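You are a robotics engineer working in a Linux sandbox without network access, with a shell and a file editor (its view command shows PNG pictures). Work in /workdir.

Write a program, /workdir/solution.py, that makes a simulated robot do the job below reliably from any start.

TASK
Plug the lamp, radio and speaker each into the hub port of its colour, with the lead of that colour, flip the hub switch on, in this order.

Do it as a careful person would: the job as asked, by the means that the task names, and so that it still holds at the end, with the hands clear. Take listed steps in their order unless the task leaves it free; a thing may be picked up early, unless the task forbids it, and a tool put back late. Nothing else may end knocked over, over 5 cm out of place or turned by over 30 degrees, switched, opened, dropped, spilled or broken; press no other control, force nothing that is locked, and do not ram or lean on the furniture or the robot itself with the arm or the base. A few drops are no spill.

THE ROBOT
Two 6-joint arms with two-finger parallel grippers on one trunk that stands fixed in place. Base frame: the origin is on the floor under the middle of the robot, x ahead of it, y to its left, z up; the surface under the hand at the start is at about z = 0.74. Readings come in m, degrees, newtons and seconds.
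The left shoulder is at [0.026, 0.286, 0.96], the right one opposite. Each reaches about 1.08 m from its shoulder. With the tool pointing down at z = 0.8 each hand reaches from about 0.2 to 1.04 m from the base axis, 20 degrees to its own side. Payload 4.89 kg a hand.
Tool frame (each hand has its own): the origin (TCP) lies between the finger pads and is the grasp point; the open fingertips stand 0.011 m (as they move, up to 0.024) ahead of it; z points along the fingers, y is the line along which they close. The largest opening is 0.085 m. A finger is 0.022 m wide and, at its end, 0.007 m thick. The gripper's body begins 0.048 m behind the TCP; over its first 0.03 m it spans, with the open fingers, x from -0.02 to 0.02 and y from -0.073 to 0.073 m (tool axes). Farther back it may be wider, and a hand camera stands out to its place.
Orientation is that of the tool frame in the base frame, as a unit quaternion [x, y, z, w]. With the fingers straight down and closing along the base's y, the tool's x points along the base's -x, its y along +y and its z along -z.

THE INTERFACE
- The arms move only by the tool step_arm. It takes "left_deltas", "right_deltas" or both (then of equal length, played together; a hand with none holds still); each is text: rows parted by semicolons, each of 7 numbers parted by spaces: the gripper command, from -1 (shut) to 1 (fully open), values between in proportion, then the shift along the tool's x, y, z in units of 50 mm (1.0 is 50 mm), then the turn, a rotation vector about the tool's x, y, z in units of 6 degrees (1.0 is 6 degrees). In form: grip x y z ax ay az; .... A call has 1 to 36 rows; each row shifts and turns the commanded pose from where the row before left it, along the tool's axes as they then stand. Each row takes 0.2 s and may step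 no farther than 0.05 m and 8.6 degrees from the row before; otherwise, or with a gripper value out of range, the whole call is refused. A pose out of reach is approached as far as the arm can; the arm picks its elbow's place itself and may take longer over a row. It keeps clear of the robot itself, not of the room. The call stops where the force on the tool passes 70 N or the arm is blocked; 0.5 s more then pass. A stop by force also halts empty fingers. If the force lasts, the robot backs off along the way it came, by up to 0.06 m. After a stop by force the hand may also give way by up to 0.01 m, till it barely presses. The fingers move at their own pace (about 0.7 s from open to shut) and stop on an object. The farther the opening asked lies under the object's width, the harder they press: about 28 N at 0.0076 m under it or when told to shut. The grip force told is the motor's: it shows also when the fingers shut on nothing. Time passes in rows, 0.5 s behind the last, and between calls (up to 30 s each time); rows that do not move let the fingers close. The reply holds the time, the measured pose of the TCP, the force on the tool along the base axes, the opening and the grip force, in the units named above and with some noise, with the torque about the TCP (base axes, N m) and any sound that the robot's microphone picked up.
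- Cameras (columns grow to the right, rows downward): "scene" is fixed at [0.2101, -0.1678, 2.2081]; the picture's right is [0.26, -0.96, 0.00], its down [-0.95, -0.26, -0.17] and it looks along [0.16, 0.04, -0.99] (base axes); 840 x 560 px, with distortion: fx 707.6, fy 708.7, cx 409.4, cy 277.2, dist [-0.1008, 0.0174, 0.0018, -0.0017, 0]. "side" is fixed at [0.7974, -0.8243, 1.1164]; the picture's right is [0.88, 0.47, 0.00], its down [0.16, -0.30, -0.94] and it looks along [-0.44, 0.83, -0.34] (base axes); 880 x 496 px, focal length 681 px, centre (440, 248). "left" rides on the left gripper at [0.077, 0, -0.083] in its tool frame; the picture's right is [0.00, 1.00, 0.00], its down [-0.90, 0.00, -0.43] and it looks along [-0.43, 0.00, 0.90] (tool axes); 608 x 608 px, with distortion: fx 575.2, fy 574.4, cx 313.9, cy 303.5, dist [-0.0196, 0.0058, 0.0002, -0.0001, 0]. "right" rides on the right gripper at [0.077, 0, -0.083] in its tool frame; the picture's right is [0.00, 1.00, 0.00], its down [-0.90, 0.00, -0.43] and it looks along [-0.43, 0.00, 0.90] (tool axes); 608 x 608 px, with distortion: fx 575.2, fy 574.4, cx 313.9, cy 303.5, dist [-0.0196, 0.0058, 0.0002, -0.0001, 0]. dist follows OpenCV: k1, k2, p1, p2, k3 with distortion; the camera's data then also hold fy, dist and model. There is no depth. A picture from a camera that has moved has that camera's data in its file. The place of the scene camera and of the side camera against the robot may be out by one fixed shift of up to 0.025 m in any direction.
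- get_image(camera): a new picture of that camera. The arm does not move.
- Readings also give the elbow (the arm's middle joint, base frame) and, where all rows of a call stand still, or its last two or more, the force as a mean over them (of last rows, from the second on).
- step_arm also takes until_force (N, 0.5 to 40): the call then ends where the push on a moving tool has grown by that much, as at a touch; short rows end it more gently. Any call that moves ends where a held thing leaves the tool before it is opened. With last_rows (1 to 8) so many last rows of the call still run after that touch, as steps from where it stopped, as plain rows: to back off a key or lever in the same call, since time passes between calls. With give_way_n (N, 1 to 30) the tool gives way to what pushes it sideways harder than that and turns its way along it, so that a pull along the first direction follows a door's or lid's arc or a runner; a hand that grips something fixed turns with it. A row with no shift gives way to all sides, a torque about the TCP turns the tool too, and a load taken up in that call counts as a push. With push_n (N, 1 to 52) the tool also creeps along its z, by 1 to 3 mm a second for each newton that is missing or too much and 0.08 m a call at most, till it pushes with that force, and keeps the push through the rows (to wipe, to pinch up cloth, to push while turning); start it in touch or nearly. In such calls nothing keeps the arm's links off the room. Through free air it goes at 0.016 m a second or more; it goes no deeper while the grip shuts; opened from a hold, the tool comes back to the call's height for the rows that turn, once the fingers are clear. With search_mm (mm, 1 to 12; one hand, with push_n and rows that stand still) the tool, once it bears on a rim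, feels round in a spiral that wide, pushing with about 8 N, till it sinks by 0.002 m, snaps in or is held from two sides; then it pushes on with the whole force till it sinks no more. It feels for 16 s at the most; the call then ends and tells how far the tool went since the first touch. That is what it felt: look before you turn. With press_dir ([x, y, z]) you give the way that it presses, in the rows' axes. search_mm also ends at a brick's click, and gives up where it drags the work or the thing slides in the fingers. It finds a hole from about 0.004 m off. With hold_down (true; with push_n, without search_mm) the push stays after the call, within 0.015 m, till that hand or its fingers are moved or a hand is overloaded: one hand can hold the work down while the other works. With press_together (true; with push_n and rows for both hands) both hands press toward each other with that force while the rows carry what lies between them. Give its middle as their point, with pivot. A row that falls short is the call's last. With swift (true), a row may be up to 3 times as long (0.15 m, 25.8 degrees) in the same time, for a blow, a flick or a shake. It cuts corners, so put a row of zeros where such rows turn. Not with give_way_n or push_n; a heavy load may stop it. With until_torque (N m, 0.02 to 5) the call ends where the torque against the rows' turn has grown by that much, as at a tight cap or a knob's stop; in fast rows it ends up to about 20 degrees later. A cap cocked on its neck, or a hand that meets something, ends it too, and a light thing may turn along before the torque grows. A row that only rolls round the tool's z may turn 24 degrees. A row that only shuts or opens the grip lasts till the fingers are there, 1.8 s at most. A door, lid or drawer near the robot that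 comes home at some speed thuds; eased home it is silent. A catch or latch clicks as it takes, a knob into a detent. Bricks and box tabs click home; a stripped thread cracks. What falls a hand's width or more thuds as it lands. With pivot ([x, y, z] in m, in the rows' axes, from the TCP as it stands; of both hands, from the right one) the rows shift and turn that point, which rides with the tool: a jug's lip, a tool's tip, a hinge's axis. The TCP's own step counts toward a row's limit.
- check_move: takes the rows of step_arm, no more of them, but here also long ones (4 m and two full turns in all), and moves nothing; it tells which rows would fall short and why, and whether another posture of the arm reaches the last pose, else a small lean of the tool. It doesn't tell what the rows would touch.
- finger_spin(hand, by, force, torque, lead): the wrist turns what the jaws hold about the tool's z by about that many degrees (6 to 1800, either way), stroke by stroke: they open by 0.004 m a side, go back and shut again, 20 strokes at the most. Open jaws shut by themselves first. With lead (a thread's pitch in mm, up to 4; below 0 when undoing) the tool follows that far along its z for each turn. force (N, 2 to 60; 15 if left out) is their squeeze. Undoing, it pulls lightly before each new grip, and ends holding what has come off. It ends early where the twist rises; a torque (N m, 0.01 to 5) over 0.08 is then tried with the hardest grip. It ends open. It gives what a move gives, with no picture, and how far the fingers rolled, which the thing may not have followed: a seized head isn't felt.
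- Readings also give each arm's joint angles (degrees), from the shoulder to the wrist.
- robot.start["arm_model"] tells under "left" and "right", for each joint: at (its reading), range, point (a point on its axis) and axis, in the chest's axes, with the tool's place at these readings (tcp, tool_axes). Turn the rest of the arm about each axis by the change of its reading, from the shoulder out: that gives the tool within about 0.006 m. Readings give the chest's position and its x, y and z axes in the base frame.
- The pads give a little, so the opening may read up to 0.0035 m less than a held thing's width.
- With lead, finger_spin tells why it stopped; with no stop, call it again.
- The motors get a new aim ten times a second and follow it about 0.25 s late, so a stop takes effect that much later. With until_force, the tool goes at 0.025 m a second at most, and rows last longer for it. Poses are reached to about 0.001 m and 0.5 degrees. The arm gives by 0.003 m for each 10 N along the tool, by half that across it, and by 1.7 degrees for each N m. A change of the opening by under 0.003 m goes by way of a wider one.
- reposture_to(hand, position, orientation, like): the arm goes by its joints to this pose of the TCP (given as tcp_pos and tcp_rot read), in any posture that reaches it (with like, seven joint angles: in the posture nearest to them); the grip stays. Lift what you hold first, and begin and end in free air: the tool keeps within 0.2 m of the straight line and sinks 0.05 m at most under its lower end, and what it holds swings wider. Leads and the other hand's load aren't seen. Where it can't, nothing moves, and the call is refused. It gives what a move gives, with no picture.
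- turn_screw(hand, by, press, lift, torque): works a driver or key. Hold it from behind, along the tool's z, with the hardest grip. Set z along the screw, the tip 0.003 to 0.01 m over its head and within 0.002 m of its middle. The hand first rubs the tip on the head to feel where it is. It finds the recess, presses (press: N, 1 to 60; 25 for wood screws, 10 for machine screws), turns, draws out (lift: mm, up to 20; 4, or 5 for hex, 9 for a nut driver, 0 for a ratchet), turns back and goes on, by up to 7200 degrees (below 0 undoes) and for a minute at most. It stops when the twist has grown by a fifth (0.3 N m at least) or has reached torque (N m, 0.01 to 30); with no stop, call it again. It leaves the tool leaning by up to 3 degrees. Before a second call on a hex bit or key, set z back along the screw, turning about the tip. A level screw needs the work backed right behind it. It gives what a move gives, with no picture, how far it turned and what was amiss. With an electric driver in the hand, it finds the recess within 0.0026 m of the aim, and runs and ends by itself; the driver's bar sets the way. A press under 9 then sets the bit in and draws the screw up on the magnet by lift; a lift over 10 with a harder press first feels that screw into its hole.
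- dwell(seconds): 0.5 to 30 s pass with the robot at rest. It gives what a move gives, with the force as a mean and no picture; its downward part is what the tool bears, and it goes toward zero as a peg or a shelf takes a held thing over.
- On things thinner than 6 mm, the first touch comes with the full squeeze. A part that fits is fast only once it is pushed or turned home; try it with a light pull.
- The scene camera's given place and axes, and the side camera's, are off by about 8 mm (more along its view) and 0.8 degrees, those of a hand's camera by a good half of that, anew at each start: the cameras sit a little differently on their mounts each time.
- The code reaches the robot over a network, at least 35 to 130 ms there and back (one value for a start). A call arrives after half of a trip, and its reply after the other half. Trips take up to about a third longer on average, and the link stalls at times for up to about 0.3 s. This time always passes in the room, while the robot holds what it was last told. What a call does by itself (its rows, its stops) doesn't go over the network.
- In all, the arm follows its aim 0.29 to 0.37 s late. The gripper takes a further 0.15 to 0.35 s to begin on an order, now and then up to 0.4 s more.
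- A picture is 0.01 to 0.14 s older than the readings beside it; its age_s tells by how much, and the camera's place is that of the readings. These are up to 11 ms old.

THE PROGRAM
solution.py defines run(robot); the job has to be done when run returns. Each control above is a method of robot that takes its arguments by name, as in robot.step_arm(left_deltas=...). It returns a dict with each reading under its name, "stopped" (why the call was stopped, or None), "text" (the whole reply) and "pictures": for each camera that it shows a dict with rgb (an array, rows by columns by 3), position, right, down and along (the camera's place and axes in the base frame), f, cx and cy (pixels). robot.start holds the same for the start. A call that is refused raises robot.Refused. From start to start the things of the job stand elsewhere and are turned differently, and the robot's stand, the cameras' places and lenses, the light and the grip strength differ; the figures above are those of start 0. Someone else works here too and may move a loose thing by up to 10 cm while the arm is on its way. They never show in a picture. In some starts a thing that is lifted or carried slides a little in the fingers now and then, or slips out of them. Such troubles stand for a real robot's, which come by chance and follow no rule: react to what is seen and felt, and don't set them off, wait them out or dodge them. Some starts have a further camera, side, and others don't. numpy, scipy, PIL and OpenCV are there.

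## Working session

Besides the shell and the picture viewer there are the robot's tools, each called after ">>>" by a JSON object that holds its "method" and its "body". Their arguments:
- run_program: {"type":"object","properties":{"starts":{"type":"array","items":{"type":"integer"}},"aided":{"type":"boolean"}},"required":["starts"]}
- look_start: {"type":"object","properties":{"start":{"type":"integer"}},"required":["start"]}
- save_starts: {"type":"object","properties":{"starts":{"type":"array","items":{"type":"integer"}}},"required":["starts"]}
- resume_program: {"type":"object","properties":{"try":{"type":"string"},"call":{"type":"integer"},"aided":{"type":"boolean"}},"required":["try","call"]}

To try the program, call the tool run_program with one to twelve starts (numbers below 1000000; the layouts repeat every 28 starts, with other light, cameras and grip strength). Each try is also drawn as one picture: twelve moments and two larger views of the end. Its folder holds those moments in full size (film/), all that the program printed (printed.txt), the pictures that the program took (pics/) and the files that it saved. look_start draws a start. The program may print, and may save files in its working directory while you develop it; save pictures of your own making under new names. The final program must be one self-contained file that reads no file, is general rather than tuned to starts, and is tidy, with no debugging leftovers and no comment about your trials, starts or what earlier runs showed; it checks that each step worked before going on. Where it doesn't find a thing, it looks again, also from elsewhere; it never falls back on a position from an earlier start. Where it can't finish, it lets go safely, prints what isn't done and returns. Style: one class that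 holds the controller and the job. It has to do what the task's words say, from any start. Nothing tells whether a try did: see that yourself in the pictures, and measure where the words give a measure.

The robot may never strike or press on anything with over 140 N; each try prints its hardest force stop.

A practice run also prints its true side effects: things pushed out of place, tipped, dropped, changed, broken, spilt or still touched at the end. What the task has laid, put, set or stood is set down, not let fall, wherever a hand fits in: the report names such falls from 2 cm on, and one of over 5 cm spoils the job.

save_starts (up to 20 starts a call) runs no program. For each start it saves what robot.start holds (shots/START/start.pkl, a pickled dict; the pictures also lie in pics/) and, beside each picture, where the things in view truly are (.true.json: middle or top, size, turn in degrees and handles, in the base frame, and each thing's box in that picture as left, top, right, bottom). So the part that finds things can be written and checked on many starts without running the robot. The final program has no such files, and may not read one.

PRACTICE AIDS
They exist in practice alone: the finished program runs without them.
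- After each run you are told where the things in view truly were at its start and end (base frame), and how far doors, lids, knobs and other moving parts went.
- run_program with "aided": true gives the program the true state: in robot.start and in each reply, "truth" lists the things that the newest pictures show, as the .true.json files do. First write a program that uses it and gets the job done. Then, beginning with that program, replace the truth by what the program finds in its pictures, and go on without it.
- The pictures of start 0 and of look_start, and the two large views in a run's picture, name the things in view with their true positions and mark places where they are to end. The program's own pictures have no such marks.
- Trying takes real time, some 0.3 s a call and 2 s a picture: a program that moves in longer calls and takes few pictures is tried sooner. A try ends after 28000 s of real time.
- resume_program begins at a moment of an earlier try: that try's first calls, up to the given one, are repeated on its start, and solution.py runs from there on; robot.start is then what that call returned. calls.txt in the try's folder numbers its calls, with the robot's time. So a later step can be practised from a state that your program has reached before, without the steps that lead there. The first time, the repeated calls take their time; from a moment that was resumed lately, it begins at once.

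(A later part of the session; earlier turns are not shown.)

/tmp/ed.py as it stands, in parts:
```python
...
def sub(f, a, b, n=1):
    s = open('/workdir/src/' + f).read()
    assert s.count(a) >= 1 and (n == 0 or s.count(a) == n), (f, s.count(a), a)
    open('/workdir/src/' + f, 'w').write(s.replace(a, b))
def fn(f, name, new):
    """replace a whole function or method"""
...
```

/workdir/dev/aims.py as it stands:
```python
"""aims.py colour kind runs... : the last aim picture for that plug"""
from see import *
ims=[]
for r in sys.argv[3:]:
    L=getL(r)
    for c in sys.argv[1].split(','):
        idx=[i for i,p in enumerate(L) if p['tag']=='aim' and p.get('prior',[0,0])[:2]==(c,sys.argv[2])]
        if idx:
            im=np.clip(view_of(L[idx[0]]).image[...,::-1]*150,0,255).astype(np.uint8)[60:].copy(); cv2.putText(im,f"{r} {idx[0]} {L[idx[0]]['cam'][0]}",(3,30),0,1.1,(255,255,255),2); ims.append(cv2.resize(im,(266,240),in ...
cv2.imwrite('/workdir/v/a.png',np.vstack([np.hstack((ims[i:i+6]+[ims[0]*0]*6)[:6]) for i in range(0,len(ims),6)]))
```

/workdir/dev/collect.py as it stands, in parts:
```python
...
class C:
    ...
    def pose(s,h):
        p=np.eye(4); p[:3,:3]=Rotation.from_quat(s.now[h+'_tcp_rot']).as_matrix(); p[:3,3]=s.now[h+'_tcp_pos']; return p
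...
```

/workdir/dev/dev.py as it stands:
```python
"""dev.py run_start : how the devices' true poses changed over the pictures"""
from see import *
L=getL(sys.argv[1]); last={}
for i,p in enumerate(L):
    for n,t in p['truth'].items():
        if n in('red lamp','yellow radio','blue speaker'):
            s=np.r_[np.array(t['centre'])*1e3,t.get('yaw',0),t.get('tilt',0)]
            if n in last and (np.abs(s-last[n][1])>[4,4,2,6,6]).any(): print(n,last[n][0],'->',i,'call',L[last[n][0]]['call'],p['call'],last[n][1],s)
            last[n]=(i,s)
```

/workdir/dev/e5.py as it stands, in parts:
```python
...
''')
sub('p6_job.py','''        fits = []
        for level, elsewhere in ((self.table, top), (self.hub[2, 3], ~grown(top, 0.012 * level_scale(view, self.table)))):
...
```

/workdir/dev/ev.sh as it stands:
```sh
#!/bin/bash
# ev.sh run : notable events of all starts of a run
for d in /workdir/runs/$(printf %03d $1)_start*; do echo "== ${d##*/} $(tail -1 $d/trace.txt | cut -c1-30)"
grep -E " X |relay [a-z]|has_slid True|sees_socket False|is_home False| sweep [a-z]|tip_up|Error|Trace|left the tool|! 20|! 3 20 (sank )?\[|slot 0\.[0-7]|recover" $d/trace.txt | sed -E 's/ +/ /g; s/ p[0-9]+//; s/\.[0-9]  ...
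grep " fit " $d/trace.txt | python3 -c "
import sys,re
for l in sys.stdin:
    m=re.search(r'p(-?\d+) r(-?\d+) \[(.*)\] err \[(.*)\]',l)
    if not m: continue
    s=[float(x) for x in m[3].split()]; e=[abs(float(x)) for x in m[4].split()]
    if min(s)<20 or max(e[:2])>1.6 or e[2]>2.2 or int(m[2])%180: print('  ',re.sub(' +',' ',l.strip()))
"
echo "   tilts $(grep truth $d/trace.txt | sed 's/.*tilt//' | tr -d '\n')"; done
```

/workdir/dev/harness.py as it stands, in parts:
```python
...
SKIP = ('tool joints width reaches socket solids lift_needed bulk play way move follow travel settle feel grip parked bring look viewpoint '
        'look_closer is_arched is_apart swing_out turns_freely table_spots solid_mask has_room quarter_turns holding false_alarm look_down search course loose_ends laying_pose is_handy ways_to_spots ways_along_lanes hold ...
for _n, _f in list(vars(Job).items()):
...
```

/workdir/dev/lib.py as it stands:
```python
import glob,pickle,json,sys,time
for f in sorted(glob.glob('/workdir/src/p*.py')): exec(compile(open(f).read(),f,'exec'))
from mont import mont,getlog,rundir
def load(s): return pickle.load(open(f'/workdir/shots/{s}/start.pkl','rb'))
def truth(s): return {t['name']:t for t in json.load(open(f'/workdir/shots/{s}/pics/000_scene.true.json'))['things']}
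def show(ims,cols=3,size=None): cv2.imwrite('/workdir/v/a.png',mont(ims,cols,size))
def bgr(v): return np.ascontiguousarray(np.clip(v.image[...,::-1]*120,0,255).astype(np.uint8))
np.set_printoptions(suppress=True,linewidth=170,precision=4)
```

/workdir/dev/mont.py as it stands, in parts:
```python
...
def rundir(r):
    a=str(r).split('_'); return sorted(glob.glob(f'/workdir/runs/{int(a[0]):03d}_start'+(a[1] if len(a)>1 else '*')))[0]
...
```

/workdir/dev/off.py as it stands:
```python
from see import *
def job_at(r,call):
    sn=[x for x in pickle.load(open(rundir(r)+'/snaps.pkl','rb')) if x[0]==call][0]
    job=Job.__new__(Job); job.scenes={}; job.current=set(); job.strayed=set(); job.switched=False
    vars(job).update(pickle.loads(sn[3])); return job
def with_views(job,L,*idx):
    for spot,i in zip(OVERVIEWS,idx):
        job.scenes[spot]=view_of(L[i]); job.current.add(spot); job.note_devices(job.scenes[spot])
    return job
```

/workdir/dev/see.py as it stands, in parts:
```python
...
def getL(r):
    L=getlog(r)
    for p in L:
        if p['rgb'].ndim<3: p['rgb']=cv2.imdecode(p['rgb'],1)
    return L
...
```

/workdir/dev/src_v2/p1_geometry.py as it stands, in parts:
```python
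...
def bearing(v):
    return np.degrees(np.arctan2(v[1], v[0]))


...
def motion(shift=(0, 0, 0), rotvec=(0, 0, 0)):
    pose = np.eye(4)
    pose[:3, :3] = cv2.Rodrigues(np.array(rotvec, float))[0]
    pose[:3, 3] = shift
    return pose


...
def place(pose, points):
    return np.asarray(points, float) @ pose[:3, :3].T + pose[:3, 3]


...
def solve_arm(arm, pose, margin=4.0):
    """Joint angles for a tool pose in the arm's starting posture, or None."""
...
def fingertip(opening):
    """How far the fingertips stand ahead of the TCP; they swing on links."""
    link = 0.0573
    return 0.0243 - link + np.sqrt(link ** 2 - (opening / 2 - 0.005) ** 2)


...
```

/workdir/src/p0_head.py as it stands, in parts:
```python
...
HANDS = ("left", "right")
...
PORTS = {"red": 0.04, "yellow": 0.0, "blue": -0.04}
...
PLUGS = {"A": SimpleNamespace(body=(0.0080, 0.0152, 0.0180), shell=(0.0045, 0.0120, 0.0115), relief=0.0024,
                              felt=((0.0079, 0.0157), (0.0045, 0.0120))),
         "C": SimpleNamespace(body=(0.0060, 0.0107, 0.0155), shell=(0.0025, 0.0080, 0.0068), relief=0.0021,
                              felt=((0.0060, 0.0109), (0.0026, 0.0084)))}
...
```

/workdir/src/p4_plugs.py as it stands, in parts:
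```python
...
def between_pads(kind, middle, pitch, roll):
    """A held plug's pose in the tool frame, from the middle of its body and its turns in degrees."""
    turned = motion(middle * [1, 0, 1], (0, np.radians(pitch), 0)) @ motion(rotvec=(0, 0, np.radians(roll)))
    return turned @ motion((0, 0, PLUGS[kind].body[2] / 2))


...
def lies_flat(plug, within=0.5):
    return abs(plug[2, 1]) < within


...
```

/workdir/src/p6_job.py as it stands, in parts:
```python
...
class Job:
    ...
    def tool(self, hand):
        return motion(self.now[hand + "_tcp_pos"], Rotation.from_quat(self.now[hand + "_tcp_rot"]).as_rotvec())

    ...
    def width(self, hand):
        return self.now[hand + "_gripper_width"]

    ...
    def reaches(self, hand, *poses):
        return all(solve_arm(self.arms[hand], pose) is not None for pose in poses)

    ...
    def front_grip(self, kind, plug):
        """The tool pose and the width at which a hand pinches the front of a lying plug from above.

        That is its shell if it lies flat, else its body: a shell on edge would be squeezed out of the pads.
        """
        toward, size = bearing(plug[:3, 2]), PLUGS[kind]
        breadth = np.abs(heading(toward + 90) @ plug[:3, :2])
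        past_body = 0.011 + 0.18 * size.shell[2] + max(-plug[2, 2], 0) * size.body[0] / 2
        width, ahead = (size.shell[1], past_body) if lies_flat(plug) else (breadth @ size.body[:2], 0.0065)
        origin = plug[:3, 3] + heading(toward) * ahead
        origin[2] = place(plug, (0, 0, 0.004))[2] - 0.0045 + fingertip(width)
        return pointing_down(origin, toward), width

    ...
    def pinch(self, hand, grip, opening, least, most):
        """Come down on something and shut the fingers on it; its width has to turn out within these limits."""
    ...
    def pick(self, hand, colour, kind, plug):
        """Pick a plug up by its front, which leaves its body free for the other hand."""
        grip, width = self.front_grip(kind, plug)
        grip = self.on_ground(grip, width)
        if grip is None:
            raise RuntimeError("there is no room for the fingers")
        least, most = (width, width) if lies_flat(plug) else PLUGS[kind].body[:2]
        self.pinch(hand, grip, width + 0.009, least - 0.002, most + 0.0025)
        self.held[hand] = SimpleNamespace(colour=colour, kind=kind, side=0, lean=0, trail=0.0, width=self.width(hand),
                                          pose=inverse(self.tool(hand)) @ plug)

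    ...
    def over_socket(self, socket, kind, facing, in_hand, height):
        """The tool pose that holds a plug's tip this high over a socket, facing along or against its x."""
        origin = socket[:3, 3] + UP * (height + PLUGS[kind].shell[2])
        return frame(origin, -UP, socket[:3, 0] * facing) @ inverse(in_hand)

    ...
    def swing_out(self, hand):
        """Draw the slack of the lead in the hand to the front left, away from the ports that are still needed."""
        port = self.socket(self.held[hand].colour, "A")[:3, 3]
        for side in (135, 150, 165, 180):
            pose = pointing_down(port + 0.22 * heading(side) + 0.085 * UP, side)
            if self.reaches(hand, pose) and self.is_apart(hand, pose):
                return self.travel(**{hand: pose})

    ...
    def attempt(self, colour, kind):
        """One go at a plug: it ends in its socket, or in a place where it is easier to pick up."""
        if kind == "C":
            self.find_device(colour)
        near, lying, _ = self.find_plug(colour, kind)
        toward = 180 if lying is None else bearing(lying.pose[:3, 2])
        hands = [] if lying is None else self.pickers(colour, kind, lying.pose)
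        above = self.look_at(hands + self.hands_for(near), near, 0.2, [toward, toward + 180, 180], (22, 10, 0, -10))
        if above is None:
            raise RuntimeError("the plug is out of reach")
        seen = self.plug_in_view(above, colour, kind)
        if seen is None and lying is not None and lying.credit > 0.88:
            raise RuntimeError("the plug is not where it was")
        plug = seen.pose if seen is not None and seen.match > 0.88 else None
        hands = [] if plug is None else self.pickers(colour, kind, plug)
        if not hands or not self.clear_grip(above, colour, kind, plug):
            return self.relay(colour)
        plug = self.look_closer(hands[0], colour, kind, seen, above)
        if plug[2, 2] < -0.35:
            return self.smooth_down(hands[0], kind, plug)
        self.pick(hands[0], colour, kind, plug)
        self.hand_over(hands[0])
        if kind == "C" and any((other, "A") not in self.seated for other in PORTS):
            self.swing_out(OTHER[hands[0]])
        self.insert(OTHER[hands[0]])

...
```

```bash
cd /workdir; dev/ev.sh 31 | cut -c1-420; grep -E "lies dip|shut|X " runs/031_start18/trace.txt | sed -n '/yellow/,$p' | head -0; grep -B3 -A1 -E "X pick" runs/031_start18/trace.txt runs/031_start23/trace.txt | cut -d- -f2- | cut -c1-140 | sed 's/  */ /g' | head -30; cd dev; python3 aims.py yellow,blue A 31_28 31_17 31_18 31_20 31_21 31_22 31_23 31_24
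```

```text
== 031_start17 323 572.6 p76 real 1318 s
26 46 relay blue;46 97 relay yellow;141 268 = is_home False;220 396 sweep left 1;230 413 = is_home False;322 569 recover;
   118 233.1 p30 fit [-6.4 19.4] p83 r-50 [124. 138.] err [0.7 0.5 0.8]
   129 247.7 p32 fit [-6.3 32.6] p6 r-90 [58. 93.] err [-0.1 -0.7 0.4]
   tilts  1 2 -0 4 2 1 2
== 031_start18 407 793.6 p98 real 1792 s
27 52 relay blue;44 100 relay red;64 150 relay yellow;217 428 X pick there is no room for the fingers;217 428 recover;224 444 X pick there is no room for the fingers;224 444 recover;225 449 relay yellow;248 487 X pick there is no room for the fingers;248 487 recover;295 587 sweep left -1;406 790 recover;
   tilts  1 2 -0 4 2 2 1 3 3
== 031_start20 313 598.9 p77 real 1374 s
26 45 relay blue;44 91 relay yellow;99 204 relay red;254 496 sweep right -1;312 595 recover;
   127 270.4 p33 fit [-7.1 19. ] p84 r-90 [83. 65.] err [0.8 0.1 0.2]
   135 282.0 p35 fit [-7.9 31.6] p-2 r-90 [32. 99.] err [ 0.1 -0.5 0.4]
   tilts  -0 2 -0 -0 1 1 2
== 031_start21 324 654.4 p83 real 1497 s
26 43 relay blue;45 106 relay yellow;66 176 relay red;104 254 = has_slid True;219 452 = has_slid True;233 487 = is_home False;323 650 recover;
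   135 305.5 p36 fit [-7.5 19.2] p89 r-50 [130. 117.] err [ 0.7 0.4 -0.7]
   146 320.1 p38 fit [-8. 32.7] p1 r-90 [18. 81.] err [ 1.5 0.2 -0.6]
   tilts  1 -0 1 1 4 2 1 2
== 031_start22 313 560.6 p74 real 1252 s
26 45 relay blue;46 96 relay yellow;250 451 sweep right -1;312 557 recover;
   tilts  -0 3 1 3 -0 -0 2
== 031_start23 364 686.8 p83 real 1511 s
26 45 relay blue;45 99 relay red;64 152 relay yellow;133 282 X pick the fingers did not shut on it;133 282 recover;228 453 X pick the fingers did not shut on it;228 453 recover;303 573 sweep right -1;363 682 recover;
   tilts  1 2 -0 3 1 1 3
== 031_start24 333 675.0 p81 real 1528 s
26 45 relay blue;45 117 relay yellow;102 253 relay red;264 545 sweep right -1;304 616 sweep right 1;307 622 sweep right 1;332 670 recover;
   135 313.7 p33 fit [-5.9 19. ] p84 r-40 [124. 156.] err [0.2 0.3 0.3]
   142 323.8 p35 fit [-5.9 19. ] p84 r-40 [162. 154.] err [0.6 0.1 0.1]
   tilts  -0 2 1 1 1 1 1 1 1
== 031_start28 314 629.2 p75 real 1355 s
29 57 relay blue;52 127 relay yellow;313 625 recover;
   tilts  1 3 -0 3 1 3
215 426.0 p52 = clear_grip [<444.2 -159.5 764.9 z0/-90.0 x-111> 0.0080]
217 428.6 p53 lies dip 14 roll -4 true 10
217 428.6 p53 pick right yellow C <448.7 -148.0 741.5 z-112/-13.9 x-131>
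runs/031_start18/trace.txt:217 428.6 p53 X pick there is no room for the fingers
217 428.6 p53 recover
-
222 441.8 p55 = clear_grip [<444.6 -159.7 764.9 z0/-90.0 x-111> 0.0080]
224 444.3 p56 lies dip 9 roll 2 true 10
224 444.3 p56 pick right yellow C <448.9 -148.1 742.1 z-112/-9.3 x-98>
runs/031_start18/trace.txt:224 444.3 p56 X pick there is no room for the fingers
224 444.3 p56 recover
-
246 485.1 p60 = clear_grip [<437.3 -156.6 764.9 z0/-90.0 x-121> 0.0080]
248 487.6 p61 lies dip 16 roll -4 true 12
248 487.6 p61 pick right yellow C <443.6 -145.9 741.6 z-121/-16.2 x-135>
runs/031_start18/trace.txt:248 487.6 p61 X pick there is no room for the fingers
248 487.6 p61 recover
-
127 273.5 p31 lies dip 0 roll 0 true 7
127 273.5 p31 pick right red C <629.4 -127.1 742.8 z-116/-0.0 x-89>
133 282.7 p31 shut right 11.0 44.0 <624.2 -136.7 765.3 z141/-89.6 x-116>
runs/031_start23/trace.txt:133 282.7 p31 X pick the fingers did not shut on it
133 282.7 p31 recover
-
223 444.0 p52 pick right yellow C <564.6 -83.7 742.8 z-101/0.0 x75>
227 451.7 p52 ! 4 2 (right hand): the force on the tool changed by as much as was asked; the commanded pose now lies on the row's line, a
228 453.4 p52 shut right 11.2 44.1 <562.3 -94.3 764.3 z-5/-89.8 x-101>
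runs/031_start23/trace.txt:228 453.4 p52 X pick the fingers did not shut on it
228 453.4 p52 recover
```

View /workdir/v/a.png

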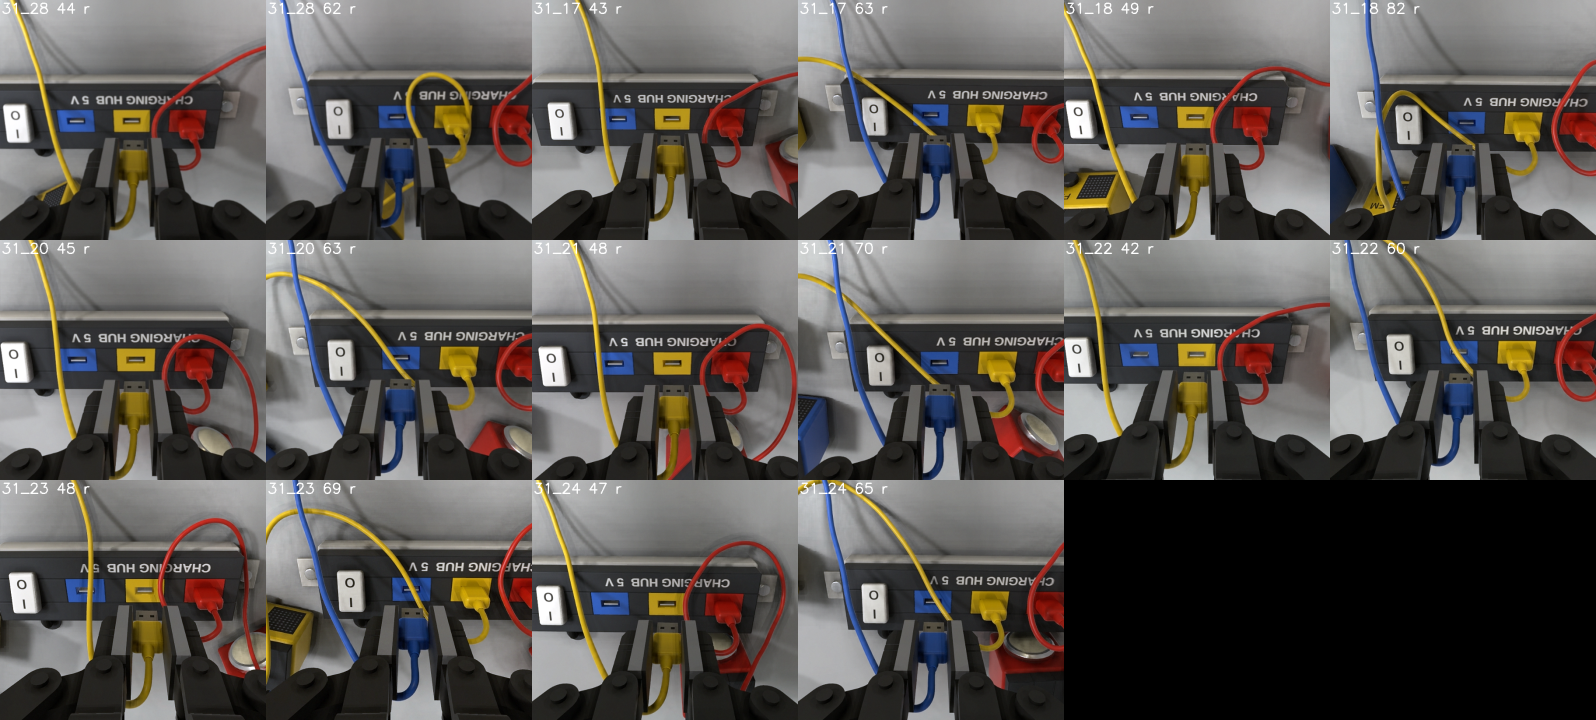

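```bash
cd /workdir && grep -A3 "is_home False" runs/031_start17/trace.txt runs/031_start21/trace.txt | cut -d/ -f2- | cut -c1-90 | sed 's/  */ /g'; cd dev; for s in 17 21 24; do python3 dev.py 31_$s; done; python3 - <<'E'
from see import *
for r in ('31_17','31_21','31_24'):
    print(r,[i for i,p in enumerate(getL(r)) if p['tag']=='withdraw'])
E
```

```text
031_start17/trace.txt:141 268.4 p34 = is_home False
031_start17/trace.txt-145 273.8 p35 = is_home True
031_start17/trace.txt-146 275.7 p35 sort_leads
031_start17/trace.txt-151 284.1 p37 = lies_free True
--
031_start17/trace.txt:230 413.5 p54 = is_home False
031_start17/trace.txt-234 418.8 p55 = is_home True
031_start17/trace.txt-235 420.8 p55 sort_leads
031_start17/trace.txt-240 431.7 p57 = lies_free True
--
031_start21/trace.txt:233 487.6 p61 = is_home False
031_start21/trace.txt-237 492.8 p62 = is_home True
031_start21/trace.txt-238 494.5 p62 sort_leads
031_start21/trace.txt-243 505.5 p64 = lies_free True
31_17 [33, 34, 53, 54, 72]
31_21 [39, 60, 61, 79]
31_24 [38, 56, 77]
```

```bash
cd /workdir && python3 dev/see.py 31_17:33,34,53,54+31_21:60,61+31_24:38,56 4 380
```

```text
(no output)
```

View /workdir/v/a.png

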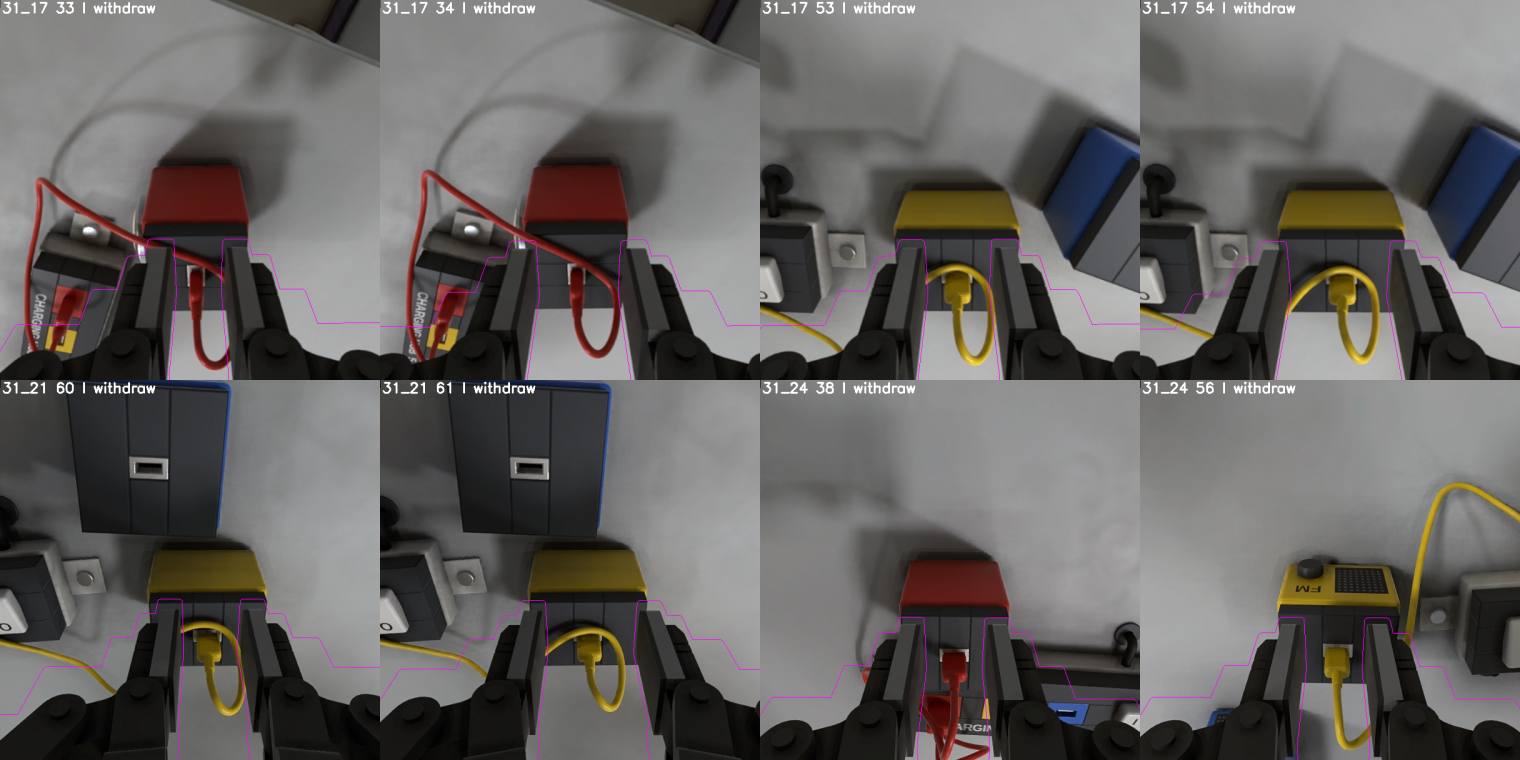

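```bash
cd /workdir && cat > dev/e6.py <<'E'
from ed import *
fn('p6_job.py','facings','''
    def winding(self, hand, pose, port):
        """By how many degrees the cable from a port is wound round the fingers once the wrist has turned to this pose.

        It leaves the fingers on the side away from the camera, and the hand has come round the front of the hub.
        """
        arm = self.arms[hand]
        turned = np.degrees((solve_arm(arm, pose) - arm.at)[[0, 5]] @ arm.axis[[0, 5], 2])
        return abs(bearing(arm.tool[:3, 0]) % 360 + turned + 35 - (bearing(pose[:3, 3] - port) + 35) % 360)

    def facings(self, hand, colour, kind, in_hand):
        """The ways round in which this hand gets the plug into its socket, the better first."""
        socket, found = self.socket(colour, kind), {}
        for facing in (1, -1) if colour in self.overturned else (-1, 1):
            poses = [self.over_socket(socket, kind, facing, in_hand, height) for height in (0.035, -0.012)]
            if self.reaches(hand, *poses, poses[0] @ motion((0.04, 0, -0.02))):
                found[facing] = self.winding(hand, poses[0], self.socket(colour, "A")[:3, 3])
            elif kind == "A" and not found:
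                return []
        return list(found) if kind == "A" else sorted(found, key=found.get)
''')
sub('p6_job.py','''        if kind == "C" and any((other, "A") not in self.seated for other in PORTS):''','''        if kind == "C" and PORTS[colour] == max(PORTS.values()):''')
sub('p6_job.py','''away from the ports that are still needed.''','''so that no loop of it lies round the next port.''')
sub('p6_job.py','''        origin[2] = place(plug, (0, 0, 0.004))[2] - 0.0045 + fingertip(width)
''','''        origin[2] = max(place(plug, (0, 0, 0.004))[2] - 0.0045, self.table - 0.001) + fingertip(width)
''')
sub('p6_job.py','''        least, most = (width, width) if lies_flat(plug) else PLUGS[kind].body[:2]
        self.pinch(hand, grip, width + 0.009, least - 0.002, most + 0.0025)
''','''        thick, wide, _ = PLUGS[kind].body
        self.pinch(hand, grip, width + 0.009, (width if lies_flat(plug) else thick) - 0.002, wide + 0.0025)
        if lies_flat(plug) and self.width(hand) > width + 0.0018:
            self.pinch(hand, grip @ motion((0.0014, 0, 0)), width + 0.009, width - 0.002, width + 0.0018)
''')
sub('p6_job.py','''        """Pick a plug up by its front, which leaves its body free for the other hand."""''','''        """Pick a plug up by its front, which leaves its body free for the other hand; a grip too far back is redone."""''')
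E
cd dev && python3 e6.py && sed -i "s/'look_closer is_arched /'look_closer winding is_arched /" harness.py && cat > t30.py <<'E'
from off import *
for r in ('31_17','31_21','31_23','31_24','29_36'):
    S=pickle.load(open(rundir(r)+'/snaps.pkl','rb')); job=job_at(r,S[-1][0])
    if r=='31_17': print(np.degrees(job.arms['left'].limits).round().tolist())
    ih=between_pads('C',np.array([-0.008,0,0.024]),0,0)
    for c in PORTS:
        s=job.socket(c,'C'); port=job.socket(c,'A')[:3,3]; o=[]
        for h in HANDS:
            for f in job.facings(h,c,'C',ih):
                p=job.over_socket(s,'C',f,ih,0.035); o.append('%s side %.0f w%.0f'%(h[0],bearing(p[:3,0]),job.winding(h,p,port)))
        print(r,c,'b%.0f'%bearing(s[:3,3]-port),o)
E
python3 t30.py
```

```text
[[-170.0, 170.0], [-95.0, 112.0], [2.0, 164.0], [-66.0, 273.0], [-170.0, 170.0], [-175.0, 175.0]]
31_17 red b55 ['l side 20 w32', 'l side -160 w143', 'r side -160 w143']
31_17 yellow b-83 ['l side -177 w91', 'l side 3 w276', 'r side 3 w84', 'r side -177 w91']
31_17 blue b-78 ['l side 160 w120', 'r side -20 w56', 'r side 160 w120']
31_21 red b-7 ['l side 148 w153', 'l side -32 w337', 'r side 148 w153', 'r side -32 w337']
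31_21 yellow b-93 ['l side 176 w88', 'l side -4 w273', 'r side -4 w87', 'r side 176 w88']
31_21 blue b-60 ['l side 173 w124', 'r side -7 w51', 'r side 173 w124']
31_23 red b38 ['l side 34 w4', 'l side -146 w176']
31_23 yellow b-72 ['l side 165 w120', 'r side -15 w55', 'r side 165 w120']
31_23 blue b-50 ['r side 159 w150']
31_24 red b-3 ['l side 5 w7', 'l side -175 w189', 'r side -175 w189', 'r side 5 w367']
31_24 yellow b-95 ['l side 175 w87', 'l side -5 w272', 'r side 175 w87', 'r side -5 w88']
31_24 blue b-65 ['r side 179 w114']
29_36 red b57 ['l side 17 w38', 'l side -163 w137']
29_36 yellow b-82 ['l side -179 w95', 'l side 1 w280', 'r side 1 w80', 'r side -179 w95']
29_36 blue b-48 ['l side 145 w166', 'r side -35 w12', 'r side 145 w166']
```

```bash
cd /workdir && ls && wc -l src/*.py && python3 dev/lint.py 2>&1 | head -60
```

```text
dev
pics
runs
shots
solution.py
src
start0
v
    67 src/p0_head.py
   185 src/p1_geometry.py
   146 src/p2_pictures.py
    80 src/p3_hub.py
   277 src/p4_plugs.py
    80 src/p5_devices.py
  1138 src/p6_job.py
  1973 total
unused []
lines 1967 long [272, 530, 731, 958, 997, 1042, 1115, 1165, 1241, 1479, 1507, 1564, 1598, 1959]
```

```bash
cd /workdir && cat src/p0_head.py src/p1_geometry.py src/p2_pictures.py
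```

```text
"""Plug the lamp, the radio and the speaker into a USB hub, then switch the hub on."""
from functools import lru_cache
from itertools import chain, product
from types import SimpleNamespace

import cv2
import numpy as np
from scipy.interpolate import interp1d
from scipy.ndimage import binary_fill_holes, gaussian_filter1d
from scipy.optimize import least_squares
from scipy.spatial.distance import cdist
from scipy.spatial.transform import Rotation, Slerp

UP = np.array([0.0, 0.0, 1.0])
COMPASS = np.array([[np.cos(a), np.sin(a)] for a in np.linspace(0, 2 * np.pi, 48, endpoint=False)])
HANDS = ("left", "right")
MAX_OPENING = 0.085
HAND_BOXES = [((-0.020, -0.040, -0.100), (0.020, 0.040, -0.048)),
              ((-0.060, -0.040, -0.160), (0.045, 0.040, -0.080)),
              ((0.058, -0.020, -0.125), (0.105, 0.020, -0.072))]

COLOURS = {"red": SimpleNamespace(hue=1, spread=13, saturation=0.42, mix=(1.0, -0.8, -0.2)),
           "yellow": SimpleNamespace(hue=47, spread=9, saturation=0.5, mix=(0.4, 0.6, -1.0)),
           "blue": SimpleNamespace(hue=220, spread=15, saturation=0.42, mix=(-0.8, -0.2, 1.0))}

# The hub's frame lies on its top, in the middle port; y runs toward the red port.
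PORTS = {"red": 0.04, "yellow": 0.0, "blue": -0.04}
PATCH = (0.00885, 0.01285)
HUB_HEIGHT = 0.030
SWITCH = -0.080
ROCKER = ((-0.0136, -0.0081, 0.001), (0.0136, 0.0081, 0.0053))
ROCKER_TILT = np.radians(12)
HUB_BOXES = [((-0.025, -0.104, -0.03), (0.025, 0.064, 0.0)),
             ((-0.013, -0.128, -0.03), (0.013, 0.088, -0.023)),
             ((0.024, -0.090, -0.03), (0.054, -0.070, -0.010)),
             ((-0.014, SWITCH - 0.009, 0.0), (0.014, SWITCH + 0.009, 0.008))]

# A plug's frame lies in the front face of its body; z runs toward its tip, y across its width.
# `felt` is the thickness and the width of its body and of its shell between the pads.
PLUGS = {"A": SimpleNamespace(body=(0.0080, 0.0152, 0.0180), shell=(0.0045, 0.0120, 0.0115), relief=0.0024,
                              felt=((0.0079, 0.0157), (0.0045, 0.0120))),
         "C": SimpleNamespace(body=(0.0060, 0.0107, 0.0155), shell=(0.0025, 0.0080, 0.0068), relief=0.0021,
                              felt=((0.0060, 0.0109), (0.0026, 0.0084)))}
ROUNDING = 0.0018
CABLE_RADIUS = 0.00175

# A device's frame lies in the socket on its top; y runs along the socket.
DEVICES = {"red": SimpleNamespace(name="lamp", height=0.060),
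           "yellow": SimpleNamespace(name="radio", height=0.052),
           "blue": SimpleNamespace(name="speaker", height=0.058)}
SOCKET_RIM = (0.0039, 0.0069)
DEVICE_HALF = (0.030, 0.029)

# In the hub's frame: where to look from high above, and where the leads are laid out side by side.
OVERVIEWS = [(-0.09, 0.09), (-0.09, -0.15), (0.09, 0.09), (0.09, -0.17), (-0.23, 0.08), (-0.23, -0.15), (-0.07, -0.32)]
LANES = {"red": -0.125, "yellow": -0.2, "blue": -0.275}
LANE_ENDS = {"A": 0.12, "C": -0.265}
LEAD_LENGTH = 0.385
# The way of a hand that lays a hanging lead down: how far before and above its end, in lengths of the lead.
LAYING_ARC = [(1.06, 1.18), (1.03, 1.0), (0.63, 0.82), (0.3, 0.55), (0.1, 0.25)]

# Where a hand that has passed a plug on goes to look at it, in its tool frame.
WATCHING = (-0.04, 0.0, -0.12)
PARKED = {"left": (0.42, 0.46, 1.05), "right": (0.42, -0.46, 1.05)}
OTHER = {"left": "right", "right": "left"}


# ---------------------------------------------------------------- geometry

def unit(v):
    v = np.asarray(v, float)
    return v / np.linalg.norm(v)


def turn(axis, by):
    """Rotation matrix about a unit axis."""
    x, y, z = axis
    k = np.array([[0, -z, y], [z, 0, -x], [-y, x, 0]])
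    return np.eye(3) + np.sin(by) * k + (1 - np.cos(by)) * k @ k


def angle(u, v, axis):
    """Signed angle from u to v about a unit axis."""
    return np.arctan2(np.cross(u, v) @ axis, u @ v - (u @ axis) * (v @ axis))


def heading(degrees):
    return np.array([np.cos(np.radians(degrees)), np.sin(np.radians(degrees)), 0.0])


def bearing(v):
    return np.degrees(np.arctan2(v[1], v[0]))


def frame(origin, z, x):
    """4 x 4 pose with this z axis and its x axis as near to x as may be."""
    z = unit(z)
    x = unit(x - z * (np.asarray(x) @ z))
    pose = np.eye(4)
    pose[:3] = np.stack([x, np.cross(z, x), z, origin], 1)
    return pose


def motion(shift=(0, 0, 0), rotvec=(0, 0, 0)):
    pose = np.eye(4)
    pose[:3, :3] = cv2.Rodrigues(np.array(rotvec, float))[0]
    pose[:3, 3] = shift
    return pose


def rotvec_of(pose):
    return Rotation.from_matrix(pose[:3, :3]).as_rotvec()


def inverse(pose):
    return np.linalg.inv(pose)


def place(pose, points):
    return np.asarray(points, float) @ pose[:3, :3].T + pose[:3, 3]


def shifted(pose, by):
    return motion(by) @ pose


def raised(pose, by):
    return shifted(pose, UP * by)


def apart(a, b):
    """Distance in m and angle in degrees between two poses."""
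    between = inverse(a) @ b
    return np.linalg.norm(between[:3, 3]), np.degrees(np.linalg.norm(rotvec_of(between)))


def pointing_down(origin, side, lean=0.0):
    """Tool pose with the camera toward the bearing `side` and the fingers leaning that way."""
    h, a = heading(side), np.radians(lean)
    return frame(origin, h * np.sin(a) - UP * np.cos(a), h * np.cos(a) + UP * np.sin(a))


def box_corners(low, high):
    return np.array(list(product(*zip(low, high))), float)


# ---------------------------------------------------------------- arm and gripper

def arm_from_model(model, chest, chest_axes):
    """The six joints of an arm in the base frame."""
    keep = [i for i, a in enumerate(model["axis"]) if np.linalg.norm(a) > 0.5]
    axes, tool = np.array(chest_axes), np.array(model["tool_axes"]) @ np.array(chest_axes)
    point = np.array(model["point"])[keep] @ axes + chest
    axis = np.array([unit(a) for a in np.array(model["axis"])[keep] @ axes])
    tool = frame(np.array(model["tcp"]) @ axes + chest, tool[2], tool[0])
    wrist = point[5] + axis[5] * ((point[4] - point[5]) @ axis[5])
    return SimpleNamespace(
        keep=keep, at=np.radians(model["at"])[keep], limits=np.radians(model["range"])[keep], point=point, axis=axis,
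        tool=tool, wrist=wrist, hand_length=(tool[:3, 3] - wrist) @ tool[:3, 2])


def forward(arm, joints):
    pose = np.eye(4)
    for point, axis, change in zip(arm.point, arm.axis, joints - arm.at):
        link = motion(rotvec=axis * change)
        link[:3, 3] = point - link[:3, :3] @ point
        pose = pose @ link
    return pose @ arm.tool


def solve_arm(arm, pose, margin=4.0):
    """Joint angles for a tool pose in the arm's starting posture, or None."""
    p, a, n = arm.point, arm.axis, arm.axis[1]
    wrist = pose[:3, 3] - pose[:3, 2] * arm.hand_length - p[0]
    offset = (arm.wrist - p[0]) @ n
    if np.hypot(*wrist[:2]) < abs(offset) + 0.1:
        return None

    def swing(v):
        return np.arctan2(v[1], v[0]) - np.arcsin(offset / np.hypot(*v[:2]))

    def flat(v):
        return v - n * (v @ n)

    d1 = (swing(wrist) - swing(arm.wrist - p[0])) * np.sign(a[0][2])
    back = turn(a[0], -d1)
    wrist, rot = back @ wrist + p[0], back @ pose[:3, :3]
    across = np.cross(n, rot[:, 2])
    if np.linalg.norm(across) < 0.25:
        return None
    fifth = unit(across) * np.sign(np.cross(n, arm.tool[:3, 2]) @ a[4])
    goal = flat(wrist - fifth * ((arm.wrist - p[3]) @ a[4]) - p[1])
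    upper, fore = flat(p[2] - p[1]), flat(p[3] - p[2])
    cosine = (goal @ goal - upper @ upper - fore @ fore) / (2 * np.linalg.norm(upper) * np.linalg.norm(fore))
    if abs(cosine) >= np.cos(np.radians(4 * margin)):
        return None
    bend = angle(upper, fore, n)
    d3 = np.sign(bend) * np.arccos(cosine) - bend
    d2 = angle(upper + turn(n, d3) @ fore, goal, n)
    pitch = angle(a[4], fifth, n)
    rot = turn(n, -pitch) @ rot
    d5 = angle(arm.tool[:3, 2], rot[:, 2], a[4])
    d6 = angle(arm.tool[:3, 0], turn(a[4], -d5) @ rot[:, 0], a[5])
    joints = arm.at + [d1, d2, d3 * np.sign(a[2] @ n), (pitch - d2 - d3) * np.sign(a[3] @ n), d5, d6]
    middle = arm.limits.mean(1)
    joints = middle + (joints - middle + np.pi) % (2 * np.pi) - np.pi
    room = np.minimum(joints - arm.limits[:, 0], arm.limits[:, 1] - joints)
    return joints if room.min() >= np.radians(margin) else None


def fingertip(opening):
    """How far the fingertips stand ahead of the TCP; they swing on links."""
    link = 0.0573
    return 0.0243 - link + np.sqrt(link ** 2 - (opening / 2 - 0.005) ** 2)


def finger_boxes(opening):
    """Pads, their backs and the links of both fingers, as (low, high) in the tool frame."""
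    half, tip = opening / 2, fingertip(opening)
    parts = [(0.011, 0.0, 0.007, 0.0375, 0.0), (0.008, 0.007, 0.0135, 0.0375, 0.005),
             (0.019, 0.0, 0.016, 0.060, 0.034), (0.014, 0.016, 0.033, 0.060, 0.040),
             (0.014, 0.020, 0.045, 0.080, 0.056), (0.014, 0.030, 0.057, 0.100, 0.072)]
    boxes = []
    for (wide, inner, outer, rear, front), sign in product(parts, (-1, 1)):
        ys = sorted((sign * (half + inner), sign * min(half + outer, 0.075)))
        boxes.append(((-wide, ys[0], tip - rear), (wide, ys[1], tip - front)))
    return boxes


@lru_cache(maxsize=None)
def hand_parts(millimetres):
    """For each part of the gripper, its camera and the wrist, points all over it in the tool frame."""
    parts = []
    for low, high in finger_boxes(millimetres / 1000) + HAND_BOXES:
        spacing = 0.004 if high[2] > 0 else 0.009
        grid = [np.linspace(a, b, int((b - a) / spacing) + 2) for a, b in zip(low, high)]
        block = np.stack(np.meshgrid(*grid), -1).reshape(-1, 3)
        parts.append(block[np.any(np.isclose(block, low) | np.isclose(block, high), axis=1)])
    return parts


def hand_points(opening):
    return np.vstack(hand_parts(round(opening * 1000)))


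def row_text(start, end, opening):
    """One row of step_arm."""
    step = inverse(start) @ end
    numbers = [2 * opening / MAX_OPENING - 1, *step[:3, 3] / 0.05, *np.degrees(rotvec_of(step)) / 6]
    return " ".join(f"{number:.5f}" for number in numbers)


# ---------------------------------------------------------------- pictures

def hue_gap(hue, colour):
    return np.abs((hue - COLOURS[colour].hue + 180) % 360 - 180)


def make_view(picture, pose=None):
    """A picture with its camera, scaled so that the grey table comes out neutral and about 1."""
    rgb = picture["rgb"].astype(np.float32)
    pixels = rgb[::4, ::4].reshape(-1, 3) + 1
    pixels = pixels[pixels.max(1) > 0.6 * np.percentile(pixels.max(1), 85)]
    greyness = pixels[:, 2] / pixels[:, 0]
    grey = pixels[(greyness > 0.5) & (greyness < 1.25) & (pixels[:, 1] < 1.2 * pixels[:, 0])]
    grey = grey if len(grey) > 200 else pixels
    greyness = grey[:, 2] / grey[:, 0]
    white = np.median(grey[greyness >= 0.93 * np.percentile(greyness, 80)], axis=0)
    image = (rgb / white).astype(np.float32)
    hue, saturation, value = cv2.split(cv2.cvtColor(cv2.GaussianBlur(image, (0, 0), 0.7), cv2.COLOR_RGB2HSV))
    chroma = value * saturation
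    masks = {name: (hue_gap(hue, name) < colour.spread) & (chroma > np.where(saturation > colour.saturation, 0.16, 0.55))
             for name, colour in COLOURS.items()}
    if pose is None:
        pose = frame(picture["position"], picture["along"], picture["right"])
    return SimpleNamespace(
        image=image, masks=masks, hue=hue, value=value, saturation=saturation, pose=pose,
        focal=np.array([picture["f"], picture.get("fy", picture["f"])]),
        centre=np.array([picture["cx"], picture["cy"]]),
        dist=np.array(picture.get("dist", np.zeros(5)), float), blind=np.zeros(value.shape, bool),
        hidden={}, outlines={})


def project(view, points, pose=None):
    local = place(inverse(view.pose if pose is None else pose), points)
    depth = np.maximum(local[..., 2], 1e-3)
    x, y = np.clip(local[..., 0] / depth, -1.5, 1.5), np.clip(local[..., 1] / depth, -1.5, 1.5)
    k1, k2, p1, p2, k3 = view.dist
    r2 = x * x + y * y
    radial = 1 + r2 * (k1 + r2 * (k2 + r2 * k3))
    bent = [x * radial + 2 * p1 * x * y + p2 * (r2 + 2 * x * x), y * radial + p1 * (r2 + 2 * y * y) + 2 * p2 * x * y]
    return np.stack(bent, -1) * view.focal + view.centre


def rays(view, pixels):
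    flat = ((np.asarray(pixels, float) - view.centre) / view.focal).reshape(-1, 1, 2)
    flat = cv2.undistortPoints(flat, np.eye(3), view.dist).reshape(-1, 2)
    return np.column_stack([flat, np.ones(len(flat))]) @ view.pose[:3, :3].T


def on_level(view, pixels, height):
    """Where the rays through these pixels meet a level plane."""
    ray, eye = rays(view, pixels), view.pose[:3, 3]
    return eye + ray * ((height - eye[2]) / np.minimum(ray[:, 2], -1e-3))[:, None]


def level_scale(view, height):
    """Pixels per metre on a level plane, in the middle of the picture."""
    return view.focal[0] * -view.pose[2, 2] / (view.pose[2, 3] - height)


def sample(layer, pixels, outside=0.0):
    """Interpolated values of a picture layer at any array of pixels."""
    pixels = np.asarray(pixels, np.float32)
    grid = pixels if pixels.ndim == 3 else pixels.reshape(-1, 1, 2)
    values = cv2.remap(layer.astype(np.float32), grid, None, cv2.INTER_LINEAR, borderValue=(outside,) * 3)
    return values.reshape(pixels.shape[:-1] + layer.shape[2:])


def level_grid(centre, half, step):
    """Points of a level square; the first index runs along x, the second along y."""
    span = np.arange(-half, half + step / 2, step)
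    return np.stack(np.meshgrid(span, span, [0.0], indexing="ij"), -1)[:, :, 0] + centre


def outline_mask(view, solids, nearer_than=np.inf):
    """The pixels that convex solids cover."""
    mask = np.zeros(view.value.shape, np.uint8)
    for points in solids:
        depth = place(inverse(view.pose), points)[:, 2]
        points = points[(depth > 0.015) & (depth < nearer_than)]
        if len(points) > 2:
            cv2.fillConvexPoly(mask, cv2.convexHull(np.round(project(view, points)).astype(np.int32)), 1)
    return mask > 0


def disc(radius):
    return cv2.getStructuringElement(cv2.MORPH_ELLIPSE, (2 * int(round(radius)) + 1,) * 2)


def grown(mask, radius):
    return cv2.dilate(mask.astype(np.uint8), disc(radius)) > 0


def opened(mask, radius):
    return cv2.morphologyEx(mask.astype(np.uint8), cv2.MORPH_OPEN, disc(radius)) > 0


def closed(mask, radius):
    return cv2.morphologyEx(mask.astype(np.uint8), cv2.MORPH_CLOSE, disc(radius)) > 0


def blobs(mask, least=1):
    count, labels, stats, _ = cv2.connectedComponentsWithStats(mask.astype(np.uint8))
    return [labels == i for i in range(1, count) if stats[i, cv2.CC_STAT_AREA] >= least]


def tint(view, colour):
    """How strongly each pixel shows this colour; any grey gives zero."""
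    return view.image @ np.array(COLOURS[colour].mix, np.float32)


def coloured(view):
    """Pixels of any strong colour."""
    return (view.saturation > 0.4) & (view.saturation * view.value > 0.15) & ~view.blind


def find_edges(layer, pixels, normals, reach, least):
    """Along each outward normal, how far off the layer falls most steeply, and whether it falls clearly."""
    steps = np.arange(-reach - 3, reach + 3.01, 0.5)
    profile = sample(layer, pixels[:, None] + steps[None, :, None] * normals[:, None])
    slope = -gaussian_filter1d(profile, 1.6, axis=1, order=1)
    rows, inner = np.arange(len(pixels)), slice(6, len(steps) - 6)
    best = 6 + np.argmax(slope[:, inner] * (1 - 0.3 * (steps[inner] / reach) ** 2), axis=1)
    before, peak, after = slope[rows, best - 1], slope[rows, best], slope[rows, best + 1]
    nudge = np.clip((before - after) / (2 * np.minimum(before - 2 * peak + after, -1e-9)), -1, 1)
    inside, outside = profile[rows, best - 5], profile[rows, best + 5]
    return steps[best] + 0.5 * nudge, (inside - outside > least) & (outside < 0.6 * inside)


def rim_points(half_x, half_y, each=12):
    """Points on the sides of a level rectangle and their outward directions."""
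    along = np.linspace(-0.75, 0.75, each)[:, None]
    sides = np.array([[1, 0, 0], [0, 1, 0], [-1, 0, 0], [0, -1, 0]], float)
    points = [(out + along * np.cross(UP, out)) * [half_x, half_y, 0] for out in sides]
    return np.vstack(points), np.repeat(sides, each, axis=0)


def rim_edges(view, layer, points, outward, reach, least):
    """Measured edge pixels for the rim of a level shape, their normals and which of them are good."""
    pixels = project(view, points)
    tangent = project(view, points + 1e-4 * np.cross(UP, outward)) - pixels
    normals = tangent[:, ::-1] * [1, -1] / np.linalg.norm(tangent, axis=1)[:, None]
    normals *= np.sign(np.sum(normals * (project(view, points + 1e-4 * outward) - pixels), axis=1))[:, None]
    offset, good = find_edges(layer, pixels, normals, reach, least)
    return pixels + offset[:, None] * normals, normals, good & (sample(view.blind, pixels, 1.0) < 0.1)
```

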